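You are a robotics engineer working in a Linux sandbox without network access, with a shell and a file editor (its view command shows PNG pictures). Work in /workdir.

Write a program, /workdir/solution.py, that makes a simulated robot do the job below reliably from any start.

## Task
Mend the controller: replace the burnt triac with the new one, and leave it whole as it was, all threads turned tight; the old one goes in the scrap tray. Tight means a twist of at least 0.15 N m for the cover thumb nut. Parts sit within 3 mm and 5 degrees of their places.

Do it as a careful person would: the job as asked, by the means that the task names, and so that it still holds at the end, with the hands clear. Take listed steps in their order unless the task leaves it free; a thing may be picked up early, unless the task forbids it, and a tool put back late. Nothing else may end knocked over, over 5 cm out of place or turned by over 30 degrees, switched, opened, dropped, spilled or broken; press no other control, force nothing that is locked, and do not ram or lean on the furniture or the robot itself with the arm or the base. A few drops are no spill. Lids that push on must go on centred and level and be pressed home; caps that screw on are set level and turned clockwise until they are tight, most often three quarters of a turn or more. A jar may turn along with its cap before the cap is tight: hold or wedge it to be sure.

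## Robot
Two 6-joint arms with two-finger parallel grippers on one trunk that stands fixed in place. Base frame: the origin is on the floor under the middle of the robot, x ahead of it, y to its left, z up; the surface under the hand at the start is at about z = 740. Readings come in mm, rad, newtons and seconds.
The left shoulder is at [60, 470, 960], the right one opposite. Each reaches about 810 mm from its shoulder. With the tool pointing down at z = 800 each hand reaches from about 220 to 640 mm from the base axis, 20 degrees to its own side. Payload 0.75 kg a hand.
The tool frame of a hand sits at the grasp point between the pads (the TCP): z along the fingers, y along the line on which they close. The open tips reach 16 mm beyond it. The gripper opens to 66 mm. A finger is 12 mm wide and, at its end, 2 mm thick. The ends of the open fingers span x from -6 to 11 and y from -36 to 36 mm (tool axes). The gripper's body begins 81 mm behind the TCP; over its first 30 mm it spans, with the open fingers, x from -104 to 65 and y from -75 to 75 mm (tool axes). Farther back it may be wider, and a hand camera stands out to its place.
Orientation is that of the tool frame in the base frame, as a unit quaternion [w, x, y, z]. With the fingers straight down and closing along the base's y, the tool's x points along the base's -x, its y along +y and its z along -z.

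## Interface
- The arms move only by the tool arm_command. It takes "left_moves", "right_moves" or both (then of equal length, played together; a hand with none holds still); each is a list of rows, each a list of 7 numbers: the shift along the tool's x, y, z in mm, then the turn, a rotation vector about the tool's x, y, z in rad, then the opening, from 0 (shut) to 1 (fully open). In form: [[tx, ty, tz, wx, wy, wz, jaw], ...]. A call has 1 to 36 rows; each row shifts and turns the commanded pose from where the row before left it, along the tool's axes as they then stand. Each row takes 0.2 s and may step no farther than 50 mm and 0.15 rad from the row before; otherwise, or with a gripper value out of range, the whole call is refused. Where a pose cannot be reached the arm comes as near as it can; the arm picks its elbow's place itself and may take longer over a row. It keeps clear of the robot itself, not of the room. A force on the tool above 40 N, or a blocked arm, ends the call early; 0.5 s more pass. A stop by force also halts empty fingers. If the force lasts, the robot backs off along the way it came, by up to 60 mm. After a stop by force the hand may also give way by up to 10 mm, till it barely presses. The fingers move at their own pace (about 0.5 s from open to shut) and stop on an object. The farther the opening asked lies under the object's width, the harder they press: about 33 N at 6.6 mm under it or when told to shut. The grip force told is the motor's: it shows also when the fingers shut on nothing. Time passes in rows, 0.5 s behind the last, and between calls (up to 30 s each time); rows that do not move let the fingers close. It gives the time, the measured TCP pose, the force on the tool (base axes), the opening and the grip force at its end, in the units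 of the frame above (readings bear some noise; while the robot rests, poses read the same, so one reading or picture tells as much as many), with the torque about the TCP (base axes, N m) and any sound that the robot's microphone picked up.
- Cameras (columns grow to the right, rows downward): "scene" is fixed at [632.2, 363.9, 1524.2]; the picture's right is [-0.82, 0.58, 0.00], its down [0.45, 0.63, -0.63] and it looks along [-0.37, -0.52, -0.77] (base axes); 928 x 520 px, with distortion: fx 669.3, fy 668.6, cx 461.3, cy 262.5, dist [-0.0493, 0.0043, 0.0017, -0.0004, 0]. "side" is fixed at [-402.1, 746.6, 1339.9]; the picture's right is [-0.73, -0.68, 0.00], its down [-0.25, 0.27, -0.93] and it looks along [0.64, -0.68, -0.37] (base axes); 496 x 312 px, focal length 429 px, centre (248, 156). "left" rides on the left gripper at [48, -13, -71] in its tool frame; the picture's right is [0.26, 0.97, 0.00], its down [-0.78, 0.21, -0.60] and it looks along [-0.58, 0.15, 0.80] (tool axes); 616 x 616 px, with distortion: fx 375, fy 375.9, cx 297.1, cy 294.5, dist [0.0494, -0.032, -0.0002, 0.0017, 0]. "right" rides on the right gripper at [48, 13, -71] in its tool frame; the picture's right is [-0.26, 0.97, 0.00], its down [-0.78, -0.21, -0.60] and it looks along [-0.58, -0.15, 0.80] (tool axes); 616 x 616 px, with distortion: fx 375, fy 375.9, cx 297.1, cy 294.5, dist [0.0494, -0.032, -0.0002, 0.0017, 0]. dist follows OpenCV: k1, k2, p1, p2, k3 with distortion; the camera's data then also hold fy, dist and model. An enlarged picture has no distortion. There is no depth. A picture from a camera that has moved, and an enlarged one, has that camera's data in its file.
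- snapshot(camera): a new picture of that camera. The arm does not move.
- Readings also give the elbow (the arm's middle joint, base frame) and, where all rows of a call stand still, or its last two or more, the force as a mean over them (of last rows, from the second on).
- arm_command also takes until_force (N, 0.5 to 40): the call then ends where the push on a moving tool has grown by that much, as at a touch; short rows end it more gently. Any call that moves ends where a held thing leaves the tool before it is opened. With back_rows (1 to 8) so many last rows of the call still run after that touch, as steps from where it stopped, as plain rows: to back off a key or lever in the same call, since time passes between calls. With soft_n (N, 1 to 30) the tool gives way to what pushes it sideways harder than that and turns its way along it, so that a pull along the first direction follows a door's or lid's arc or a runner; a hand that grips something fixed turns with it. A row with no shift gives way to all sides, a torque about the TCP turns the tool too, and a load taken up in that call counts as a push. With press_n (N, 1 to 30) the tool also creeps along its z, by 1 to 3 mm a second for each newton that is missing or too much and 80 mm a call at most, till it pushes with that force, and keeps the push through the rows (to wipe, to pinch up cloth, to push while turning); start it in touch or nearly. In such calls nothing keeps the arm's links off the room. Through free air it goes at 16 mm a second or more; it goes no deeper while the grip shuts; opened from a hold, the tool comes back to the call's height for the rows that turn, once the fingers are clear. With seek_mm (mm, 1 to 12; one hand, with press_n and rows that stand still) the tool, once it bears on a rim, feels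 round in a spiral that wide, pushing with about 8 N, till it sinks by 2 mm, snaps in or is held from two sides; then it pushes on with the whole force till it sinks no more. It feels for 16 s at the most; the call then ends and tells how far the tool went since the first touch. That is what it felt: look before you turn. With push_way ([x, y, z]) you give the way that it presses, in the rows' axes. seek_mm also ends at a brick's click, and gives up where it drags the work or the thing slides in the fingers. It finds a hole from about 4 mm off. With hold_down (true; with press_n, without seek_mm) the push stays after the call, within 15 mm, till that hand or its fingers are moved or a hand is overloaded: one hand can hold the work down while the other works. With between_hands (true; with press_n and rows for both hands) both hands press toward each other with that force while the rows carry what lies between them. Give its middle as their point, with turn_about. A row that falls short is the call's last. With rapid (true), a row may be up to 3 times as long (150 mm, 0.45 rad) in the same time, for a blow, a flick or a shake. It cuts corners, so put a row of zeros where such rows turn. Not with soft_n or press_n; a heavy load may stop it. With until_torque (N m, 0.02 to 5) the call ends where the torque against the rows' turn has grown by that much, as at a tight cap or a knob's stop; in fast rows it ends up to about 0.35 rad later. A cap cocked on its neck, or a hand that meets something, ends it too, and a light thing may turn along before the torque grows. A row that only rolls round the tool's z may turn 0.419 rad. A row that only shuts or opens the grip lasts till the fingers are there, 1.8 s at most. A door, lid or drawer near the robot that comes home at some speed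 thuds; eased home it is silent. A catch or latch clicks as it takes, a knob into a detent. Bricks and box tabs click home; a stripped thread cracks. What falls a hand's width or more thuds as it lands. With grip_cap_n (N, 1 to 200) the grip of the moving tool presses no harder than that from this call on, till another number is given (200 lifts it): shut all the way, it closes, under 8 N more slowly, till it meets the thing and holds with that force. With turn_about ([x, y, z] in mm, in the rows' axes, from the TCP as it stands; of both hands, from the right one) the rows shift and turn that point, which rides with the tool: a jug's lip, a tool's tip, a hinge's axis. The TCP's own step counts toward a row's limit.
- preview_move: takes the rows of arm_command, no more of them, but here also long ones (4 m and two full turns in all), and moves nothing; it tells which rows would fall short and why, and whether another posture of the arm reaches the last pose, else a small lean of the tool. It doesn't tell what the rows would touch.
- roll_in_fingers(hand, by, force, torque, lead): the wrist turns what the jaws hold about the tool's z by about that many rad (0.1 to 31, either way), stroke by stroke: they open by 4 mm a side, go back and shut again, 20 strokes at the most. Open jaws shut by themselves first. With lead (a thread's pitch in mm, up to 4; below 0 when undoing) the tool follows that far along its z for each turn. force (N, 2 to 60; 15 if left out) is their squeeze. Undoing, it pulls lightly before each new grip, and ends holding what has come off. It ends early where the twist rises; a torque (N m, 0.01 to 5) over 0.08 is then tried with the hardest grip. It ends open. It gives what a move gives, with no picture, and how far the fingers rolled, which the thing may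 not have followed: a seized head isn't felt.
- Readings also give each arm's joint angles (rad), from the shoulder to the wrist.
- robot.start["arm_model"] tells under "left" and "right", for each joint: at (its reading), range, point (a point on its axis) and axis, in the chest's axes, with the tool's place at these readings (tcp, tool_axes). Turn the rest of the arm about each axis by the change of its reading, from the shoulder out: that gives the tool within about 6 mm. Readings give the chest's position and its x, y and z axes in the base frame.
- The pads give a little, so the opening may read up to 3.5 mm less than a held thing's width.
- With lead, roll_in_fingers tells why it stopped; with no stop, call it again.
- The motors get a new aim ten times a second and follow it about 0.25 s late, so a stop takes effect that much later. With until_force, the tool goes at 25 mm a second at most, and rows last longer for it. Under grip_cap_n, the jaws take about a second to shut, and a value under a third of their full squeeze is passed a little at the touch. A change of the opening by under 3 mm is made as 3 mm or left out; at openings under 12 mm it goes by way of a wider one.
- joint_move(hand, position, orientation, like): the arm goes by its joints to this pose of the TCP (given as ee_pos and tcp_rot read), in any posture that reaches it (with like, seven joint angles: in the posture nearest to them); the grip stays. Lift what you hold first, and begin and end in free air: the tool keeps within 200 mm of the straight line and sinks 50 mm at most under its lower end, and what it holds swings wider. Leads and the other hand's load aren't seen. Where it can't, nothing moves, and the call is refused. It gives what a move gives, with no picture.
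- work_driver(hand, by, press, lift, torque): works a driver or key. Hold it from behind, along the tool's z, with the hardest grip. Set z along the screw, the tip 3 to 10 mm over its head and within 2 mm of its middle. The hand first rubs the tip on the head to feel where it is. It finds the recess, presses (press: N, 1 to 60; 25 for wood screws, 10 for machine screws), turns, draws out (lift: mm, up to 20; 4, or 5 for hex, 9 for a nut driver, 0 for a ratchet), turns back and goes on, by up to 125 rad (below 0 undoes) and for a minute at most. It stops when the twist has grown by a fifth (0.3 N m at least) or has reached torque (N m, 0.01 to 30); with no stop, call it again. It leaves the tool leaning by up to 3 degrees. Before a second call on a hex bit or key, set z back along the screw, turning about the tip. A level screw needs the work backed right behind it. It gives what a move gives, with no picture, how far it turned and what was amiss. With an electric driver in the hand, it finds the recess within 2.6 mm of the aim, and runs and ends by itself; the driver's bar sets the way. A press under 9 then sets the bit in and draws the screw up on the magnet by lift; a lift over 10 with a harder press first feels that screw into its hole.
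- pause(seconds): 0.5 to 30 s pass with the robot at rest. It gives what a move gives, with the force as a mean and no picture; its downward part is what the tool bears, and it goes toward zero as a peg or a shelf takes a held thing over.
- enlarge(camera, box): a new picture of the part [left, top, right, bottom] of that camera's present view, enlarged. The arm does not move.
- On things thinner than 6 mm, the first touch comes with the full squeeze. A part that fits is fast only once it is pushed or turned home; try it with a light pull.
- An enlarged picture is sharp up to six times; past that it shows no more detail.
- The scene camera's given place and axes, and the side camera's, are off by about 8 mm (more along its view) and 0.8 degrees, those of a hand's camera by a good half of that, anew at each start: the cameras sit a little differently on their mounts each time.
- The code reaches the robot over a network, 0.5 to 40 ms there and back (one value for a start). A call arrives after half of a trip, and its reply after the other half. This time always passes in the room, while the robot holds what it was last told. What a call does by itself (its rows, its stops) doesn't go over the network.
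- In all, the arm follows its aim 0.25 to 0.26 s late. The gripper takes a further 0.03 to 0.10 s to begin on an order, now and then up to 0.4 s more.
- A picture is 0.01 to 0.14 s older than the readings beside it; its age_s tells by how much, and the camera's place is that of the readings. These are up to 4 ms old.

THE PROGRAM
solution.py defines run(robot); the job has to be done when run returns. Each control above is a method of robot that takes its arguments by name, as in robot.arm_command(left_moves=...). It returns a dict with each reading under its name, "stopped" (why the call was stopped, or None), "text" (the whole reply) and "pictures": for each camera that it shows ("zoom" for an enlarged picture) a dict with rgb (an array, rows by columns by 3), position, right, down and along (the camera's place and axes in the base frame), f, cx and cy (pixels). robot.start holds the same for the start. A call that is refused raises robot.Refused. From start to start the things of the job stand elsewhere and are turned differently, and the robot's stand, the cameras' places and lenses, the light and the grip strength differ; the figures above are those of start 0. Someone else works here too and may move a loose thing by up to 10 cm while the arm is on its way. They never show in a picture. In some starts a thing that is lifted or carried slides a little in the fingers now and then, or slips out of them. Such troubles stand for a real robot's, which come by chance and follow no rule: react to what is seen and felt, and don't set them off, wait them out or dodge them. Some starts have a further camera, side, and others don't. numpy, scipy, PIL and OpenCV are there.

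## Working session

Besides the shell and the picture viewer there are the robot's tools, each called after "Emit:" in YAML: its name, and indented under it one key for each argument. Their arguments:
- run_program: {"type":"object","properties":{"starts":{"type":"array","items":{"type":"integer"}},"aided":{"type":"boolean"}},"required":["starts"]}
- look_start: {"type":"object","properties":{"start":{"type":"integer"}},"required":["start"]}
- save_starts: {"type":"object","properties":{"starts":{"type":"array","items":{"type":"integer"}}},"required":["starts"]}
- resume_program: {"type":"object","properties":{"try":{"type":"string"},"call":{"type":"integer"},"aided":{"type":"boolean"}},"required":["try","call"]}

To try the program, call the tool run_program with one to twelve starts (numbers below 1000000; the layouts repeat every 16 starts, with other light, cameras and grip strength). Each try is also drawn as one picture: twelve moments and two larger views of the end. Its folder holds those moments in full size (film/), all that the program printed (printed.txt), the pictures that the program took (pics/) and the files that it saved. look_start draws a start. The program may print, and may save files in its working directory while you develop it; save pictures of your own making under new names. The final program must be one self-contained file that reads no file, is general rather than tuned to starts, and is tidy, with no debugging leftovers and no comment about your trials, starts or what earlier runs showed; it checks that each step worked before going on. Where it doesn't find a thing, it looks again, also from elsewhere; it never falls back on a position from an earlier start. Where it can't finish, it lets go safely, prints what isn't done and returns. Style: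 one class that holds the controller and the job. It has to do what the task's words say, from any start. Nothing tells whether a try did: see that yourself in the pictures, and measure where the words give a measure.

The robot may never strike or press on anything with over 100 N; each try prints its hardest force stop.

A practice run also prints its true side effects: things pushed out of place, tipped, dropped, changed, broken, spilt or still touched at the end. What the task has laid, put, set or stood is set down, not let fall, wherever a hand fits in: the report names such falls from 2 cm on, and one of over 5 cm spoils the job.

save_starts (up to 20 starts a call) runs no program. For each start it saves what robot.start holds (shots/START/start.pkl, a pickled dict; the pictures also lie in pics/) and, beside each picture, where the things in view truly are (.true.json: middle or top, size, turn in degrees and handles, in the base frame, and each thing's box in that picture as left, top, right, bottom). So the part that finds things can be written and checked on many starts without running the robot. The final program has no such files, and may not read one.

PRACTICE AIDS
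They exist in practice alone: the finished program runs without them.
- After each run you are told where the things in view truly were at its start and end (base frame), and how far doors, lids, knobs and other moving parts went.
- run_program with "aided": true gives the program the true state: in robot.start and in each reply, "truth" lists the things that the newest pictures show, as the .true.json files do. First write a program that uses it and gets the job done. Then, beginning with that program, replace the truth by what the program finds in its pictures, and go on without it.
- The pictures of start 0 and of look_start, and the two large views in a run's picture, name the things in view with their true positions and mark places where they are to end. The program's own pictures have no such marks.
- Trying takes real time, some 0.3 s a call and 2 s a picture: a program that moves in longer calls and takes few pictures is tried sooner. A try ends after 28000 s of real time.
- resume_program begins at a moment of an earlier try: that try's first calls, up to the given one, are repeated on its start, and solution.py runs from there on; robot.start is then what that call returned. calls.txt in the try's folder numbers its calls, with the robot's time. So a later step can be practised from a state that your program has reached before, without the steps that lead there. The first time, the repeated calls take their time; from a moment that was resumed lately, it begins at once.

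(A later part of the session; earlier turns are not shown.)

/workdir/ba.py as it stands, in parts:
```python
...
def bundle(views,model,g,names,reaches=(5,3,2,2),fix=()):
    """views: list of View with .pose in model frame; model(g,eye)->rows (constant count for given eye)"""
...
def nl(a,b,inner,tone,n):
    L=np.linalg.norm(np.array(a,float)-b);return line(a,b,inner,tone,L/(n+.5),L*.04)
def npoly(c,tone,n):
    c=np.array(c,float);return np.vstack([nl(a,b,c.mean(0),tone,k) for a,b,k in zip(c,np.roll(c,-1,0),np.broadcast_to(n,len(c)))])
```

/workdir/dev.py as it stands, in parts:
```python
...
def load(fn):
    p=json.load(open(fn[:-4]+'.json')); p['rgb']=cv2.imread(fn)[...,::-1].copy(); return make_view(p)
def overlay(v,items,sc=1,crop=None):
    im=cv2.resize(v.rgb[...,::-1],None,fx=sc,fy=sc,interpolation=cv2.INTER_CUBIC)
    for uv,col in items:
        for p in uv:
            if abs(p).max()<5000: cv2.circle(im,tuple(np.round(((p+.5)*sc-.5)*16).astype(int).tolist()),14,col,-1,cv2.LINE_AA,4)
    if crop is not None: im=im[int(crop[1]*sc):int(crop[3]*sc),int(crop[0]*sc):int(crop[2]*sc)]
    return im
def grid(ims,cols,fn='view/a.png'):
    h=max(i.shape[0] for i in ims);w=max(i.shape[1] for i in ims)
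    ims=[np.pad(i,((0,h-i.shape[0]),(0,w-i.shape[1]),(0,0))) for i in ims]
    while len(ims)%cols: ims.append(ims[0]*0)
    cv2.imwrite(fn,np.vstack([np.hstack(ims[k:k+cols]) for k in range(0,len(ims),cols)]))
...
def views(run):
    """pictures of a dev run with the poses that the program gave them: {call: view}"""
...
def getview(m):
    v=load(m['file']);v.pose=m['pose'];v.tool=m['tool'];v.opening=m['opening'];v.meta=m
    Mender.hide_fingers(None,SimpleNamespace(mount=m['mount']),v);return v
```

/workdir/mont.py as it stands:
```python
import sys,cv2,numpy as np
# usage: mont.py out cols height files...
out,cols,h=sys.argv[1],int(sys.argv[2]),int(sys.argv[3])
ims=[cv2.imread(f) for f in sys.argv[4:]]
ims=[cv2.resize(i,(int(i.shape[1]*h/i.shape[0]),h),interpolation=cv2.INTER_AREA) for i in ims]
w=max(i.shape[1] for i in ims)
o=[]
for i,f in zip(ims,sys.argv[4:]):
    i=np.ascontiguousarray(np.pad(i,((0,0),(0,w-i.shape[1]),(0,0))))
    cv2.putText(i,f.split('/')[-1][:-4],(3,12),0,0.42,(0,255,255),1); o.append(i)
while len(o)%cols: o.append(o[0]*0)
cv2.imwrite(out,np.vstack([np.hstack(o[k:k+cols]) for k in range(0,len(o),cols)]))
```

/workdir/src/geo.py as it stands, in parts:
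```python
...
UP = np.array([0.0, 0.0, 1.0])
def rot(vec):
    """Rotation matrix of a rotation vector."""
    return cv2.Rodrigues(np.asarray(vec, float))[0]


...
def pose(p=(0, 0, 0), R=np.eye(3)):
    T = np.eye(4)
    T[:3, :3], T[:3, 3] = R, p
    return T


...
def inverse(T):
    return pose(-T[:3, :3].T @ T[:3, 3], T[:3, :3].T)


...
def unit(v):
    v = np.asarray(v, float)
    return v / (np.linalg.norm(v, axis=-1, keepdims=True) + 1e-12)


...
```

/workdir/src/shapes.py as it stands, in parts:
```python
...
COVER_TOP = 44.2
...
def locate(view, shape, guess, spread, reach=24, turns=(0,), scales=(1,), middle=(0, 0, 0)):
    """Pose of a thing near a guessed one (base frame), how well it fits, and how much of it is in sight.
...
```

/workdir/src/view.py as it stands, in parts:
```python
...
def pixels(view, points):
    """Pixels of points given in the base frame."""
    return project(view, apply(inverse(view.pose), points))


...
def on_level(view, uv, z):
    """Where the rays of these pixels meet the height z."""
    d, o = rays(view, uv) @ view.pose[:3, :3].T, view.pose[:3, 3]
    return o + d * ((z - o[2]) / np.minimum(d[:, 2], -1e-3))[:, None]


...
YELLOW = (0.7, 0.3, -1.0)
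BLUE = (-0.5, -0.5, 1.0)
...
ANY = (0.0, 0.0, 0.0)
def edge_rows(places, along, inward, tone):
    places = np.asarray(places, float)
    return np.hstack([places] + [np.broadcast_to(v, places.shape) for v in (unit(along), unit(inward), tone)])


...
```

Emit:
resume_program:
  try: "019_start0"
  call: 268
  aided: true

```text
start 0: the program ran to its end; ended at 391 s after 35 calls; force stops 0; side effects: none; picture: runs/020_start0/film.png
truly, at the start (base frame, mm): cream cover middle [444.0, -97.0, 790.0], turned -90.0 degrees; triac middle [312.0, 59.0, 759.0], turned 140.0 degrees; cover thumb nut middle [444.0, -31.0, 801.0], turned -90.0 degrees; cover thumb nut middle [444.0, -163.0, 801.0], turned -90.0 degrees; black controller knob middle [444.0, -123.0, 807.0], turned -90.0 degrees; scrap tray top [412.0, 108.0, 755.0], turned -8.0 degrees; scrap tray middle [412.0, 108.0, 760.0], turned -8.0 degrees; controller housing middle [444.0, -97.0, 781.0], turned -90.0 degrees; green project board middle [399.0, -97.0, 751.0], turned -90.0 degrees; controller leaflet middle [648.0, -118.0, 873.0], turned -90.0 degrees
truly, at the end (base frame, mm): cream cover middle [458.0, -268.0, 768.0], turned -91.0 degrees; triac middle [312.0, 59.0, 759.0], turned 140.0 degrees; cover thumb nut middle [350.0, -129.0, 757.0], turned 176.0 degrees; cover thumb nut middle [351.0, -177.0, 757.0], turned 119.0 degrees; black controller knob middle [352.0, -237.0, 760.0], turned -90.0 degrees; burnt triac middle [412.0, 112.0, 766.0], turned -91.0 degrees; scrap tray top [412.0, 108.0, 755.0], turned -8.0 degrees; scrap tray middle [412.0, 108.0, 760.0], turned -8.0 degrees; green project board middle [399.0, -96.0, 751.0], turned -90.0 degrees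; controller housing middle [441.0, -97.0, 781.0], turned -90.0 degrees; controller leaflet middle [648.0, -118.0, 873.0], turned -90.0 degrees
[273] settled 1 [ 0.12 -1.27  1.46  1.48  8.71 -9.47]
[274] set l p [416.96 117.87 781.  ] rot [-26.38  26.96  86.12] F [-2.3  2.3  3.1] M [-0.01 -0.02  0.01] w 14.800 32.600  
[278] CHECKPOINT scrapped t 350.100
```

```bash
cd /workdir && python3 mont.py view/a.png 4 450 $(ls runs/020_start0/pics/*_zoom.png | tail -8) $(ls runs/020_start0/pics/*_left.png | head -4)
```

```text
(no output)
```

View /workdir/view/a.png

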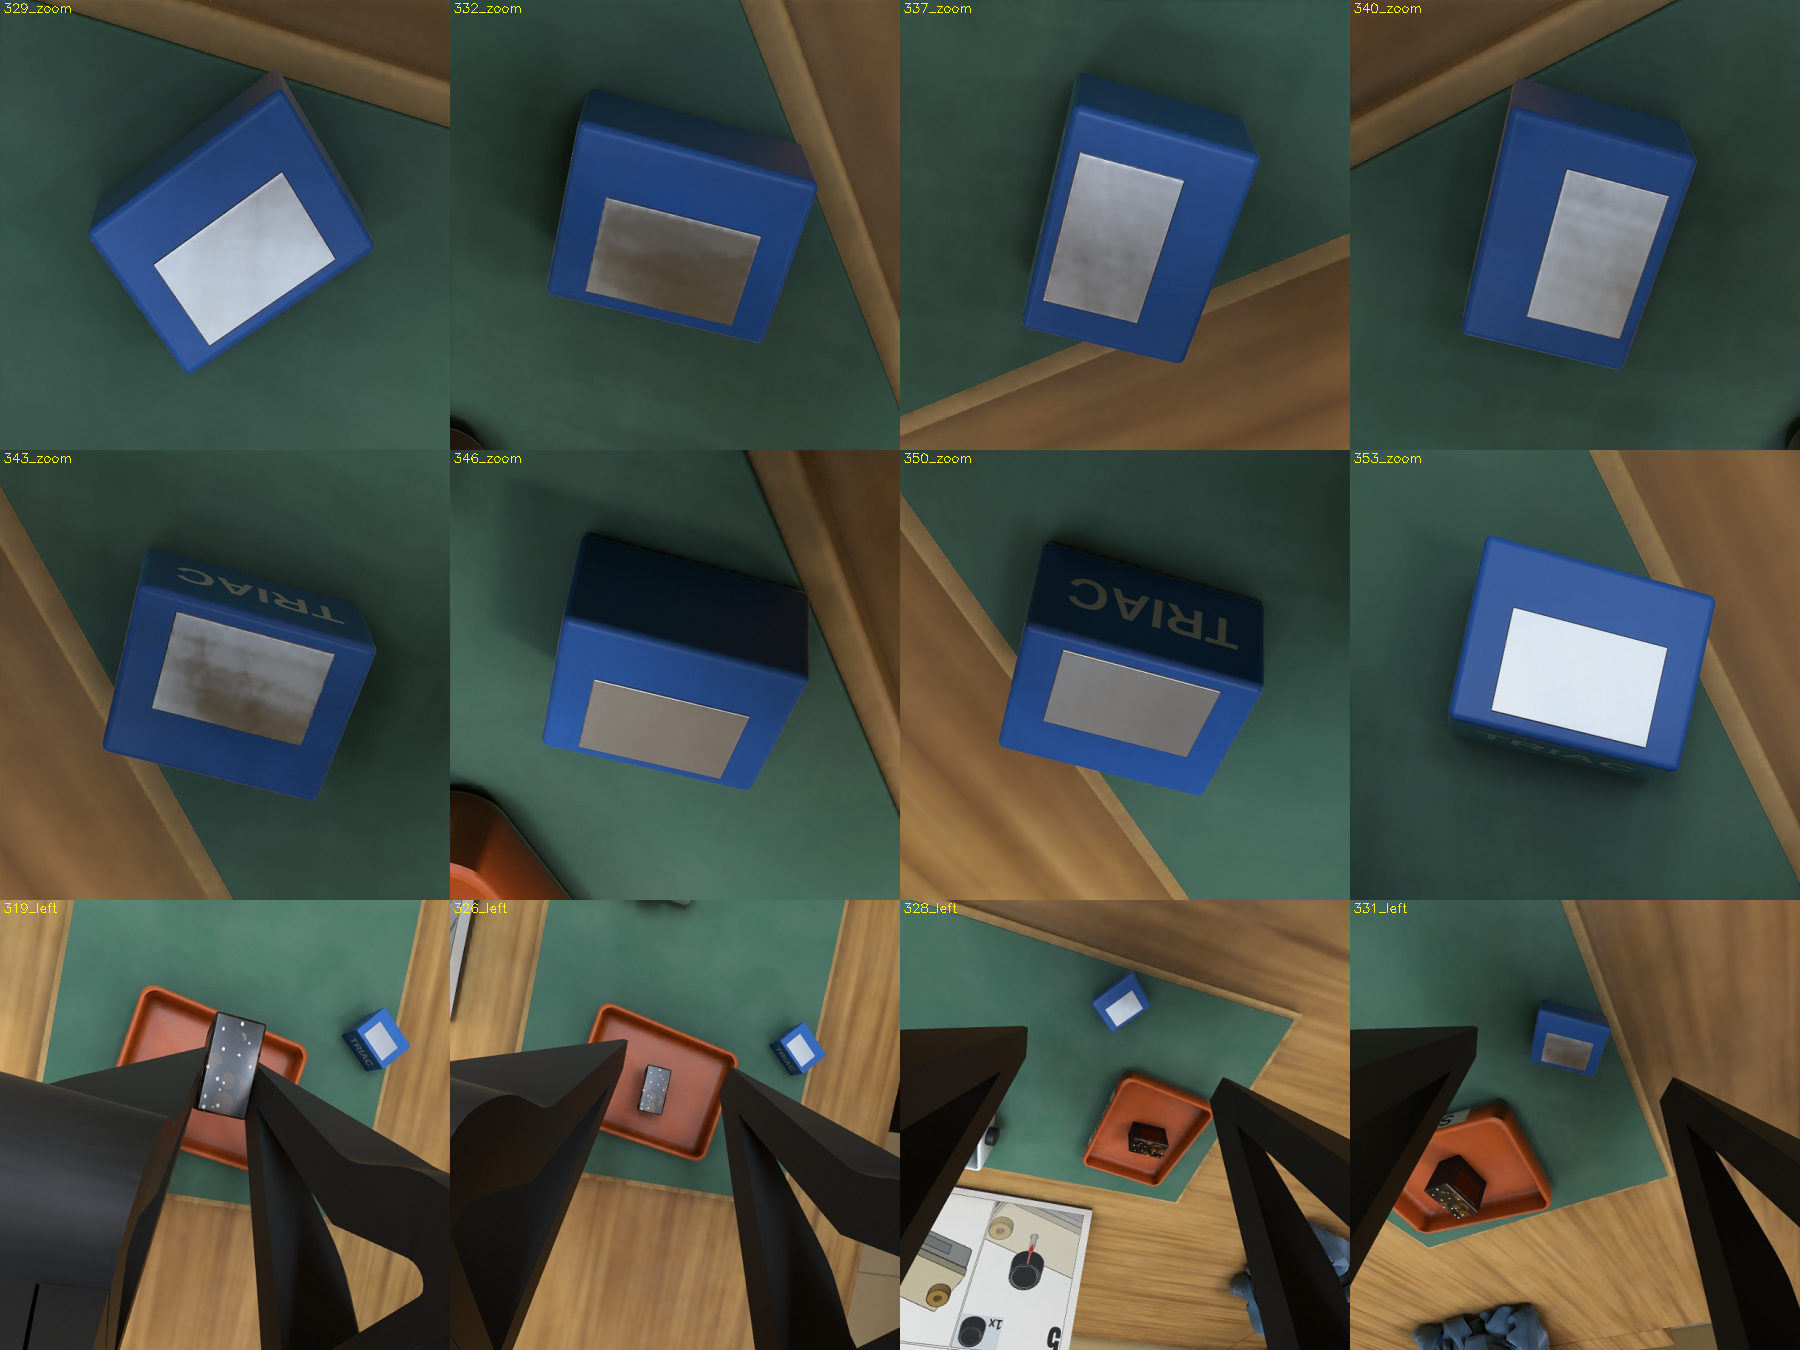

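```bash
cd /workdir && ls runs/002_start1/pics/*.png runs/003_start0/pics/*.png | head -40; ls view | head -40
```

```text
runs/002_start1/pics/000_left.png
runs/002_start1/pics/000_right.png
runs/002_start1/pics/000_scene.png
runs/002_start1/pics/000_side.png
runs/002_start1/pics/001_zoom.png
runs/002_start1/pics/002_zoom.png
runs/002_start1/pics/003_zoom.png
runs/002_start1/pics/004_zoom.png
runs/002_start1/pics/005_zoom.png
runs/002_start1/pics/006_zoom.png
runs/002_start1/pics/007_left.png
runs/003_start0/pics/000_left.png
runs/003_start0/pics/000_right.png
runs/003_start0/pics/000_scene.png
runs/003_start0/pics/000_side.png
runs/003_start0/pics/002_right.png
runs/003_start0/pics/004_right.png
runs/003_start0/pics/006_right.png
runs/003_start0/pics/009_right.png
runs/003_start0/pics/011_right.png
runs/003_start0/pics/013_right.png
runs/003_start0/pics/101_right.png
runs/003_start0/pics/103_right.png
D.pkl
a.png
b.png
cal0.pkl
cal1.pkl
cal14.pkl
cal6.pkl
o1
o2
sc0.png
sc1.png
sc2.png
sc3.png
```

```bash
cd /workdir && python3 mont.py view/a.png 3 400 runs/002_start1/pics/00[1-6]_zoom.png
```

```text
(no output)
```

View /workdir/view/a.png

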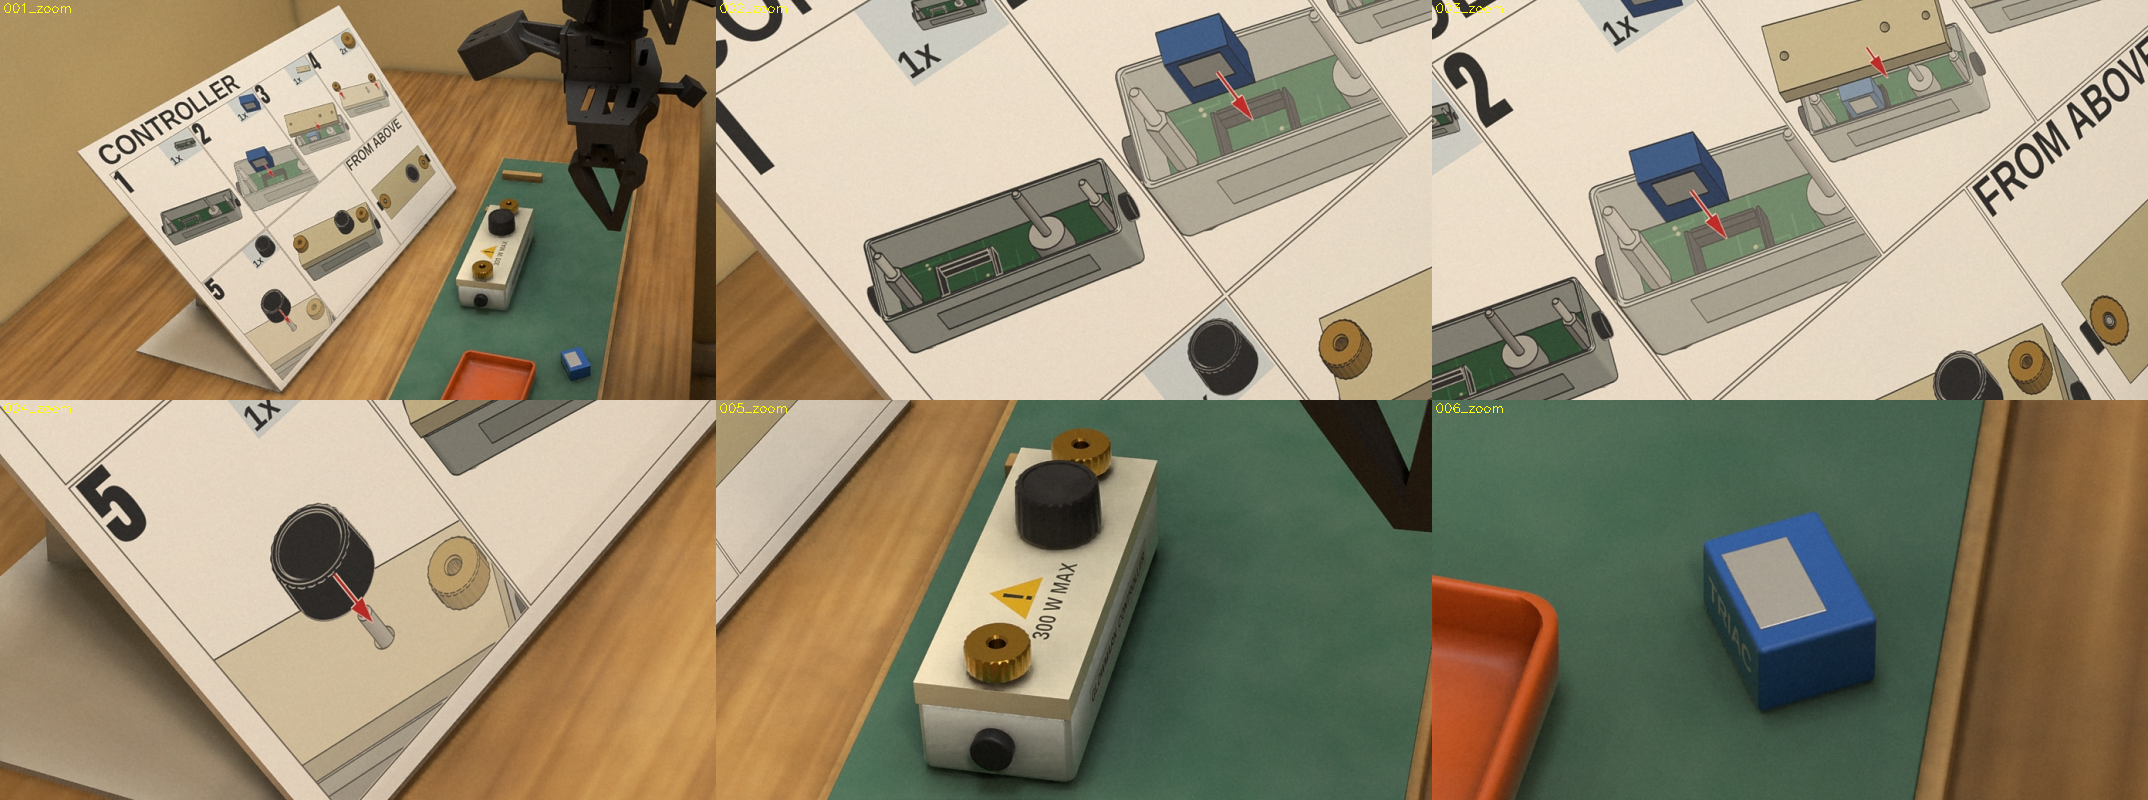

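```bash
cd /workdir
cat > a13.py <<'E'
from ba import *
M=views('runs/020_start0');ks=[k for k in M if k>278 and 'zoom' in M[k]['file']];vs=[getview(M[k]) for k in ks]
lev=M[ks[0]]['level']
def block(eye,half,rr,tone):
    P=[];half=np.array(half)
    for k in range(3):
        i,j=(k+1)%3,(k+2)%3
        for si in(-1,1):
            for sj in(-1,1):
                if (eye[i]*si>[8,15,11.5][i])!=(eye[j]*sj>[8,15,11.5][j]):
                    c=np.zeros(3);c[i]=si*(half[i]-rr);c[j]=sj*(half[j]-rr);al=np.eye(3)[k]
                    n=unit(np.cross(al,eye-c));n*=np.sign(n@c)
                    P.append(nl(c+rr*n-al*(half[k]-1),c+rr*n+al*(half[k]-1),0*c,tone,16))
    return np.vstack(P)
def model(g,eye):
    hx,hy,hz,rr,px,py,p0,p1=g
    return np.vstack([block(eye,(hx,hy,hz),rr,BLUE),npoly([[px,-py,p0],[px,py,p0],[px,py,p1],[px,-py,p1]],YELLOW,12)])
names='hx hy hz rr px py p0 p1'.split();g=[7.8,15,11.5,.8,8.1,10,-3,9.5]
u=rot(UP*np.radians(50))@[1,0,0];T0=pose([317,56,lev+8],np.c_[UP,np.cross(u,UP),u])
for v in vs:
    f=locate(v,lambda e:model(g,e),T0,[5,5,5,.05,.05,.05],90,middle=(0,0,0));print(f.fit,f.pose[:3,3]);v.pose=inverse(f.pose)@v.pose;v.old=f.pose@v.pose
g=bundle(vs,model,g,names,(8,5,4,3,2,2),fix=('hy',))
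for v in vs: print((v.old@inverse(v.pose))[:3,3])
grid([overlay(v,[(pixels(v,model(g,v.pose[:3,3])[:,:3]),(0,0,255))],.7) for v in vs],4)
v=load('start0/pics/000_scene.png');print(on_level(v,[[362,45],[928,460],[640,265]],881))
E
python3 a13.py
```

```text
0.6666666666666666 [317.48  56.17 759.93]
0.8263888888888888 [316.72  55.62 759.97]
0.6180555555555556 [316.15  55.24 760.04]
0.75 [317.49  54.79 760.27]
0.8055555555555556 [316.69  54.91 761.08]
0.8541666666666666 [317.53  55.63 760.93]
0.7916666666666666 [315.3   53.81 760.61]
0.8472222222222222 [316.35  54.34 760.65]
median 0.17964158952151976
hx 8.03, hy 15.00, hz 11.48, rr 1.04, px 8.20, py 9.94, p0 -3.41, p1 9.37
[317.32  56.11 760.57]
[316.68  55.55 760.12]
[316.15  55.13 760.27]
[317.44  54.82 760.4 ]
[316.76  54.87 760.91]
[317.47  55.57 761.05]
[315.43  53.98 760.71]
[316.45  54.36 760.93]
[[ 189.54 -555.77  881.  ]
 [  88.48  422.95  881.  ]
 [ 149.37   65.95  881.  ]]
```

View /workdir/view/a.png

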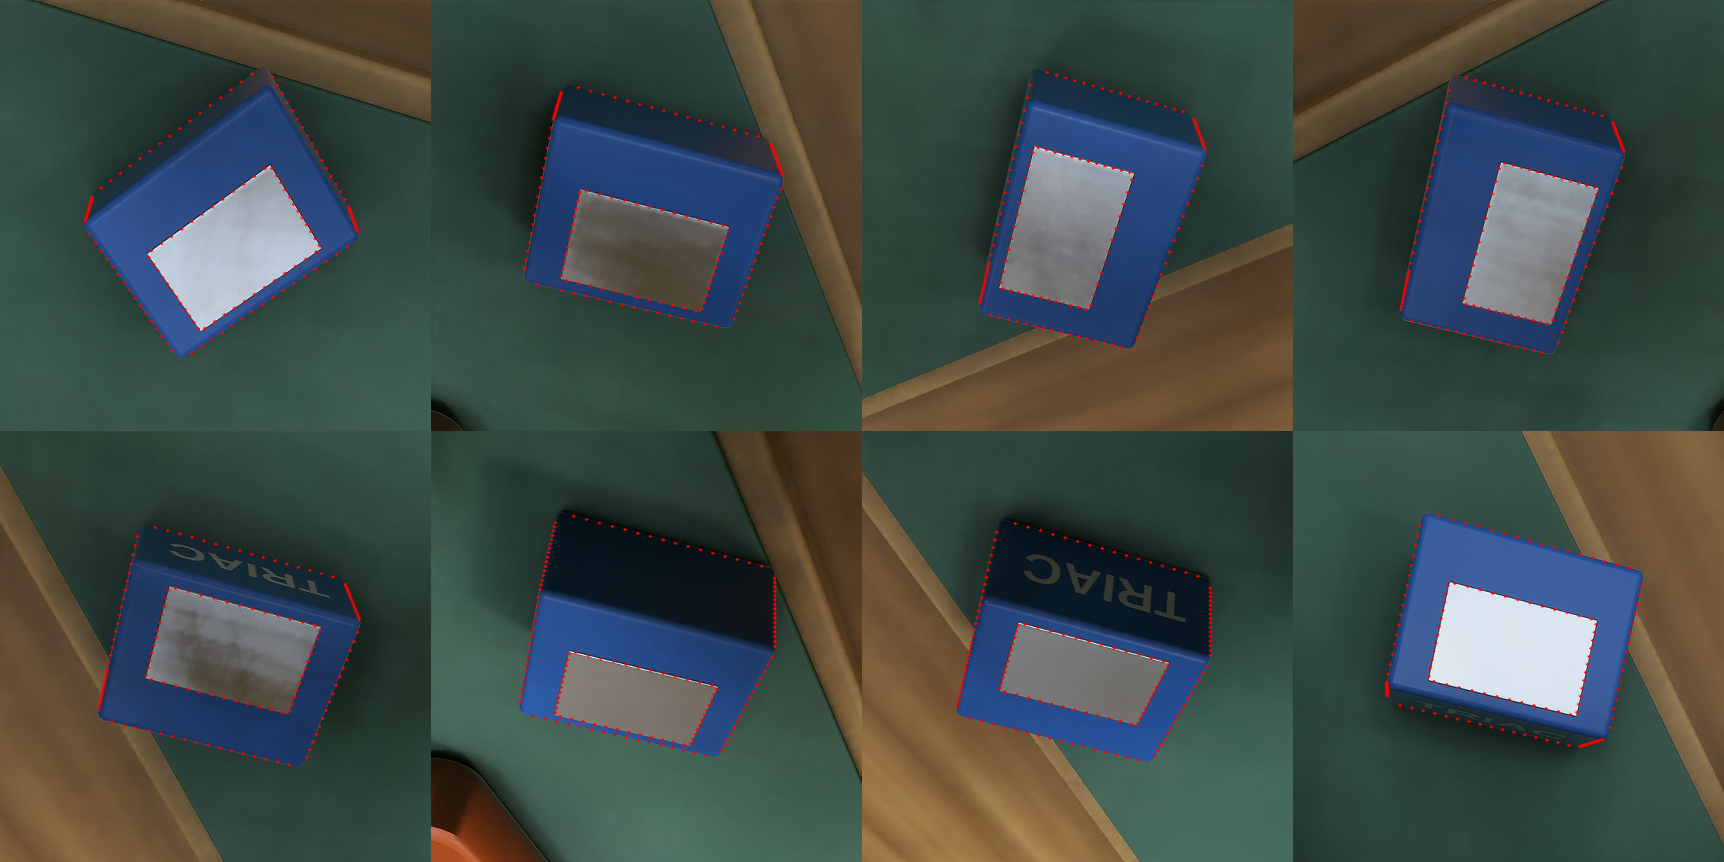

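```bash
cd /workdir && cat > a14.py <<'E'
from ba import *
v=load('start0/pics/000_scene.png')
for z in(700,740,780,820,860,880):print(z,on_level(v,[[362,45],[640,262],[928,490]],z)[:,:2].ravel())
M=views('runs/014_start0');ks=[k for k in M if 'zoom' in M[k]['file']];vs=[getview(M[k]) for k in ks]
def arc(z,r,a0,a1,tone,n):
    a=np.linspace(a0,a1,n);o=np.c_[np.cos(a),np.sin(a),0*a];return edge_rows(z*UP+r*o,np.cross(UP,o),-o,tone)
def model(g,eye):
    rt,rs,zs,rf,zf,rh,zh,rc=g;t=np.arctan2(eye[1],eye[0])
    return np.vstack([arc(13,rt,t+1.9,t+2*np.pi-1.9,YELLOW,50),arc(13,rs,t-1.2,t+1.2,ANY,40),arc(zf,rf,t-1.1,t+1.1,YELLOW,72),arc(zh,rh,t-1.3,t+1.3,ANY,20),arc(13,rc,t+2,t+4.3,ANY,20),arc(zs,rh,t+2,t+4.3,ANY,20)])
names='rt rs zs rf zf rh zh rc'.split();g=[11.5,11.4,12.3,11.7,0,3.3,12.5,4]
for i,v in enumerate(vs):
    f=locate(v,lambda e:model(g,e),v.meta['box']@pose([0,-66,COVER_TOP+.9*i]),[5,5,5,.002,.002,.001],90,middle=(0,0,10));print(f.fit,f.pose[:3,3]);v.pose=inverse(f.pose)@v.pose
grid([overlay(v,[(pixels(v,model(g,v.pose[:3,3])[:,:3]),(0,0,255))],1.4,(130,120,490,490)) for v in vs],3)
E
python3 a14.py
```

```text
700 [  64.98 -814.57    9.07  -22.33  -27.32  462.13]
740 [  92.5  -757.38   39.31   -3.59    4.69  457.36]
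780 [ 120.03 -700.18   69.56   15.16   36.7   452.6 ]
820 [ 147.56 -642.99   99.8    33.9    68.7   447.83]
860 [ 175.09 -585.8   130.04   52.65  100.71  443.06]
880 [ 188.85 -557.2   145.16   62.02  116.72  440.68]
0.4144144144144144 [ 449.72 -167.63  796.89]
0.4369369369369369 [ 447.22 -167.37  797.52]
0.31981981981981983 [ 445.61 -166.91  800.66]
0.26576576576576577 [ 441.42 -164.57  801.54]
0.24324324324324326 [ 442.09 -164.92  803.82]
0.33783783783783783 [ 442.38 -165.14  802.59]
```

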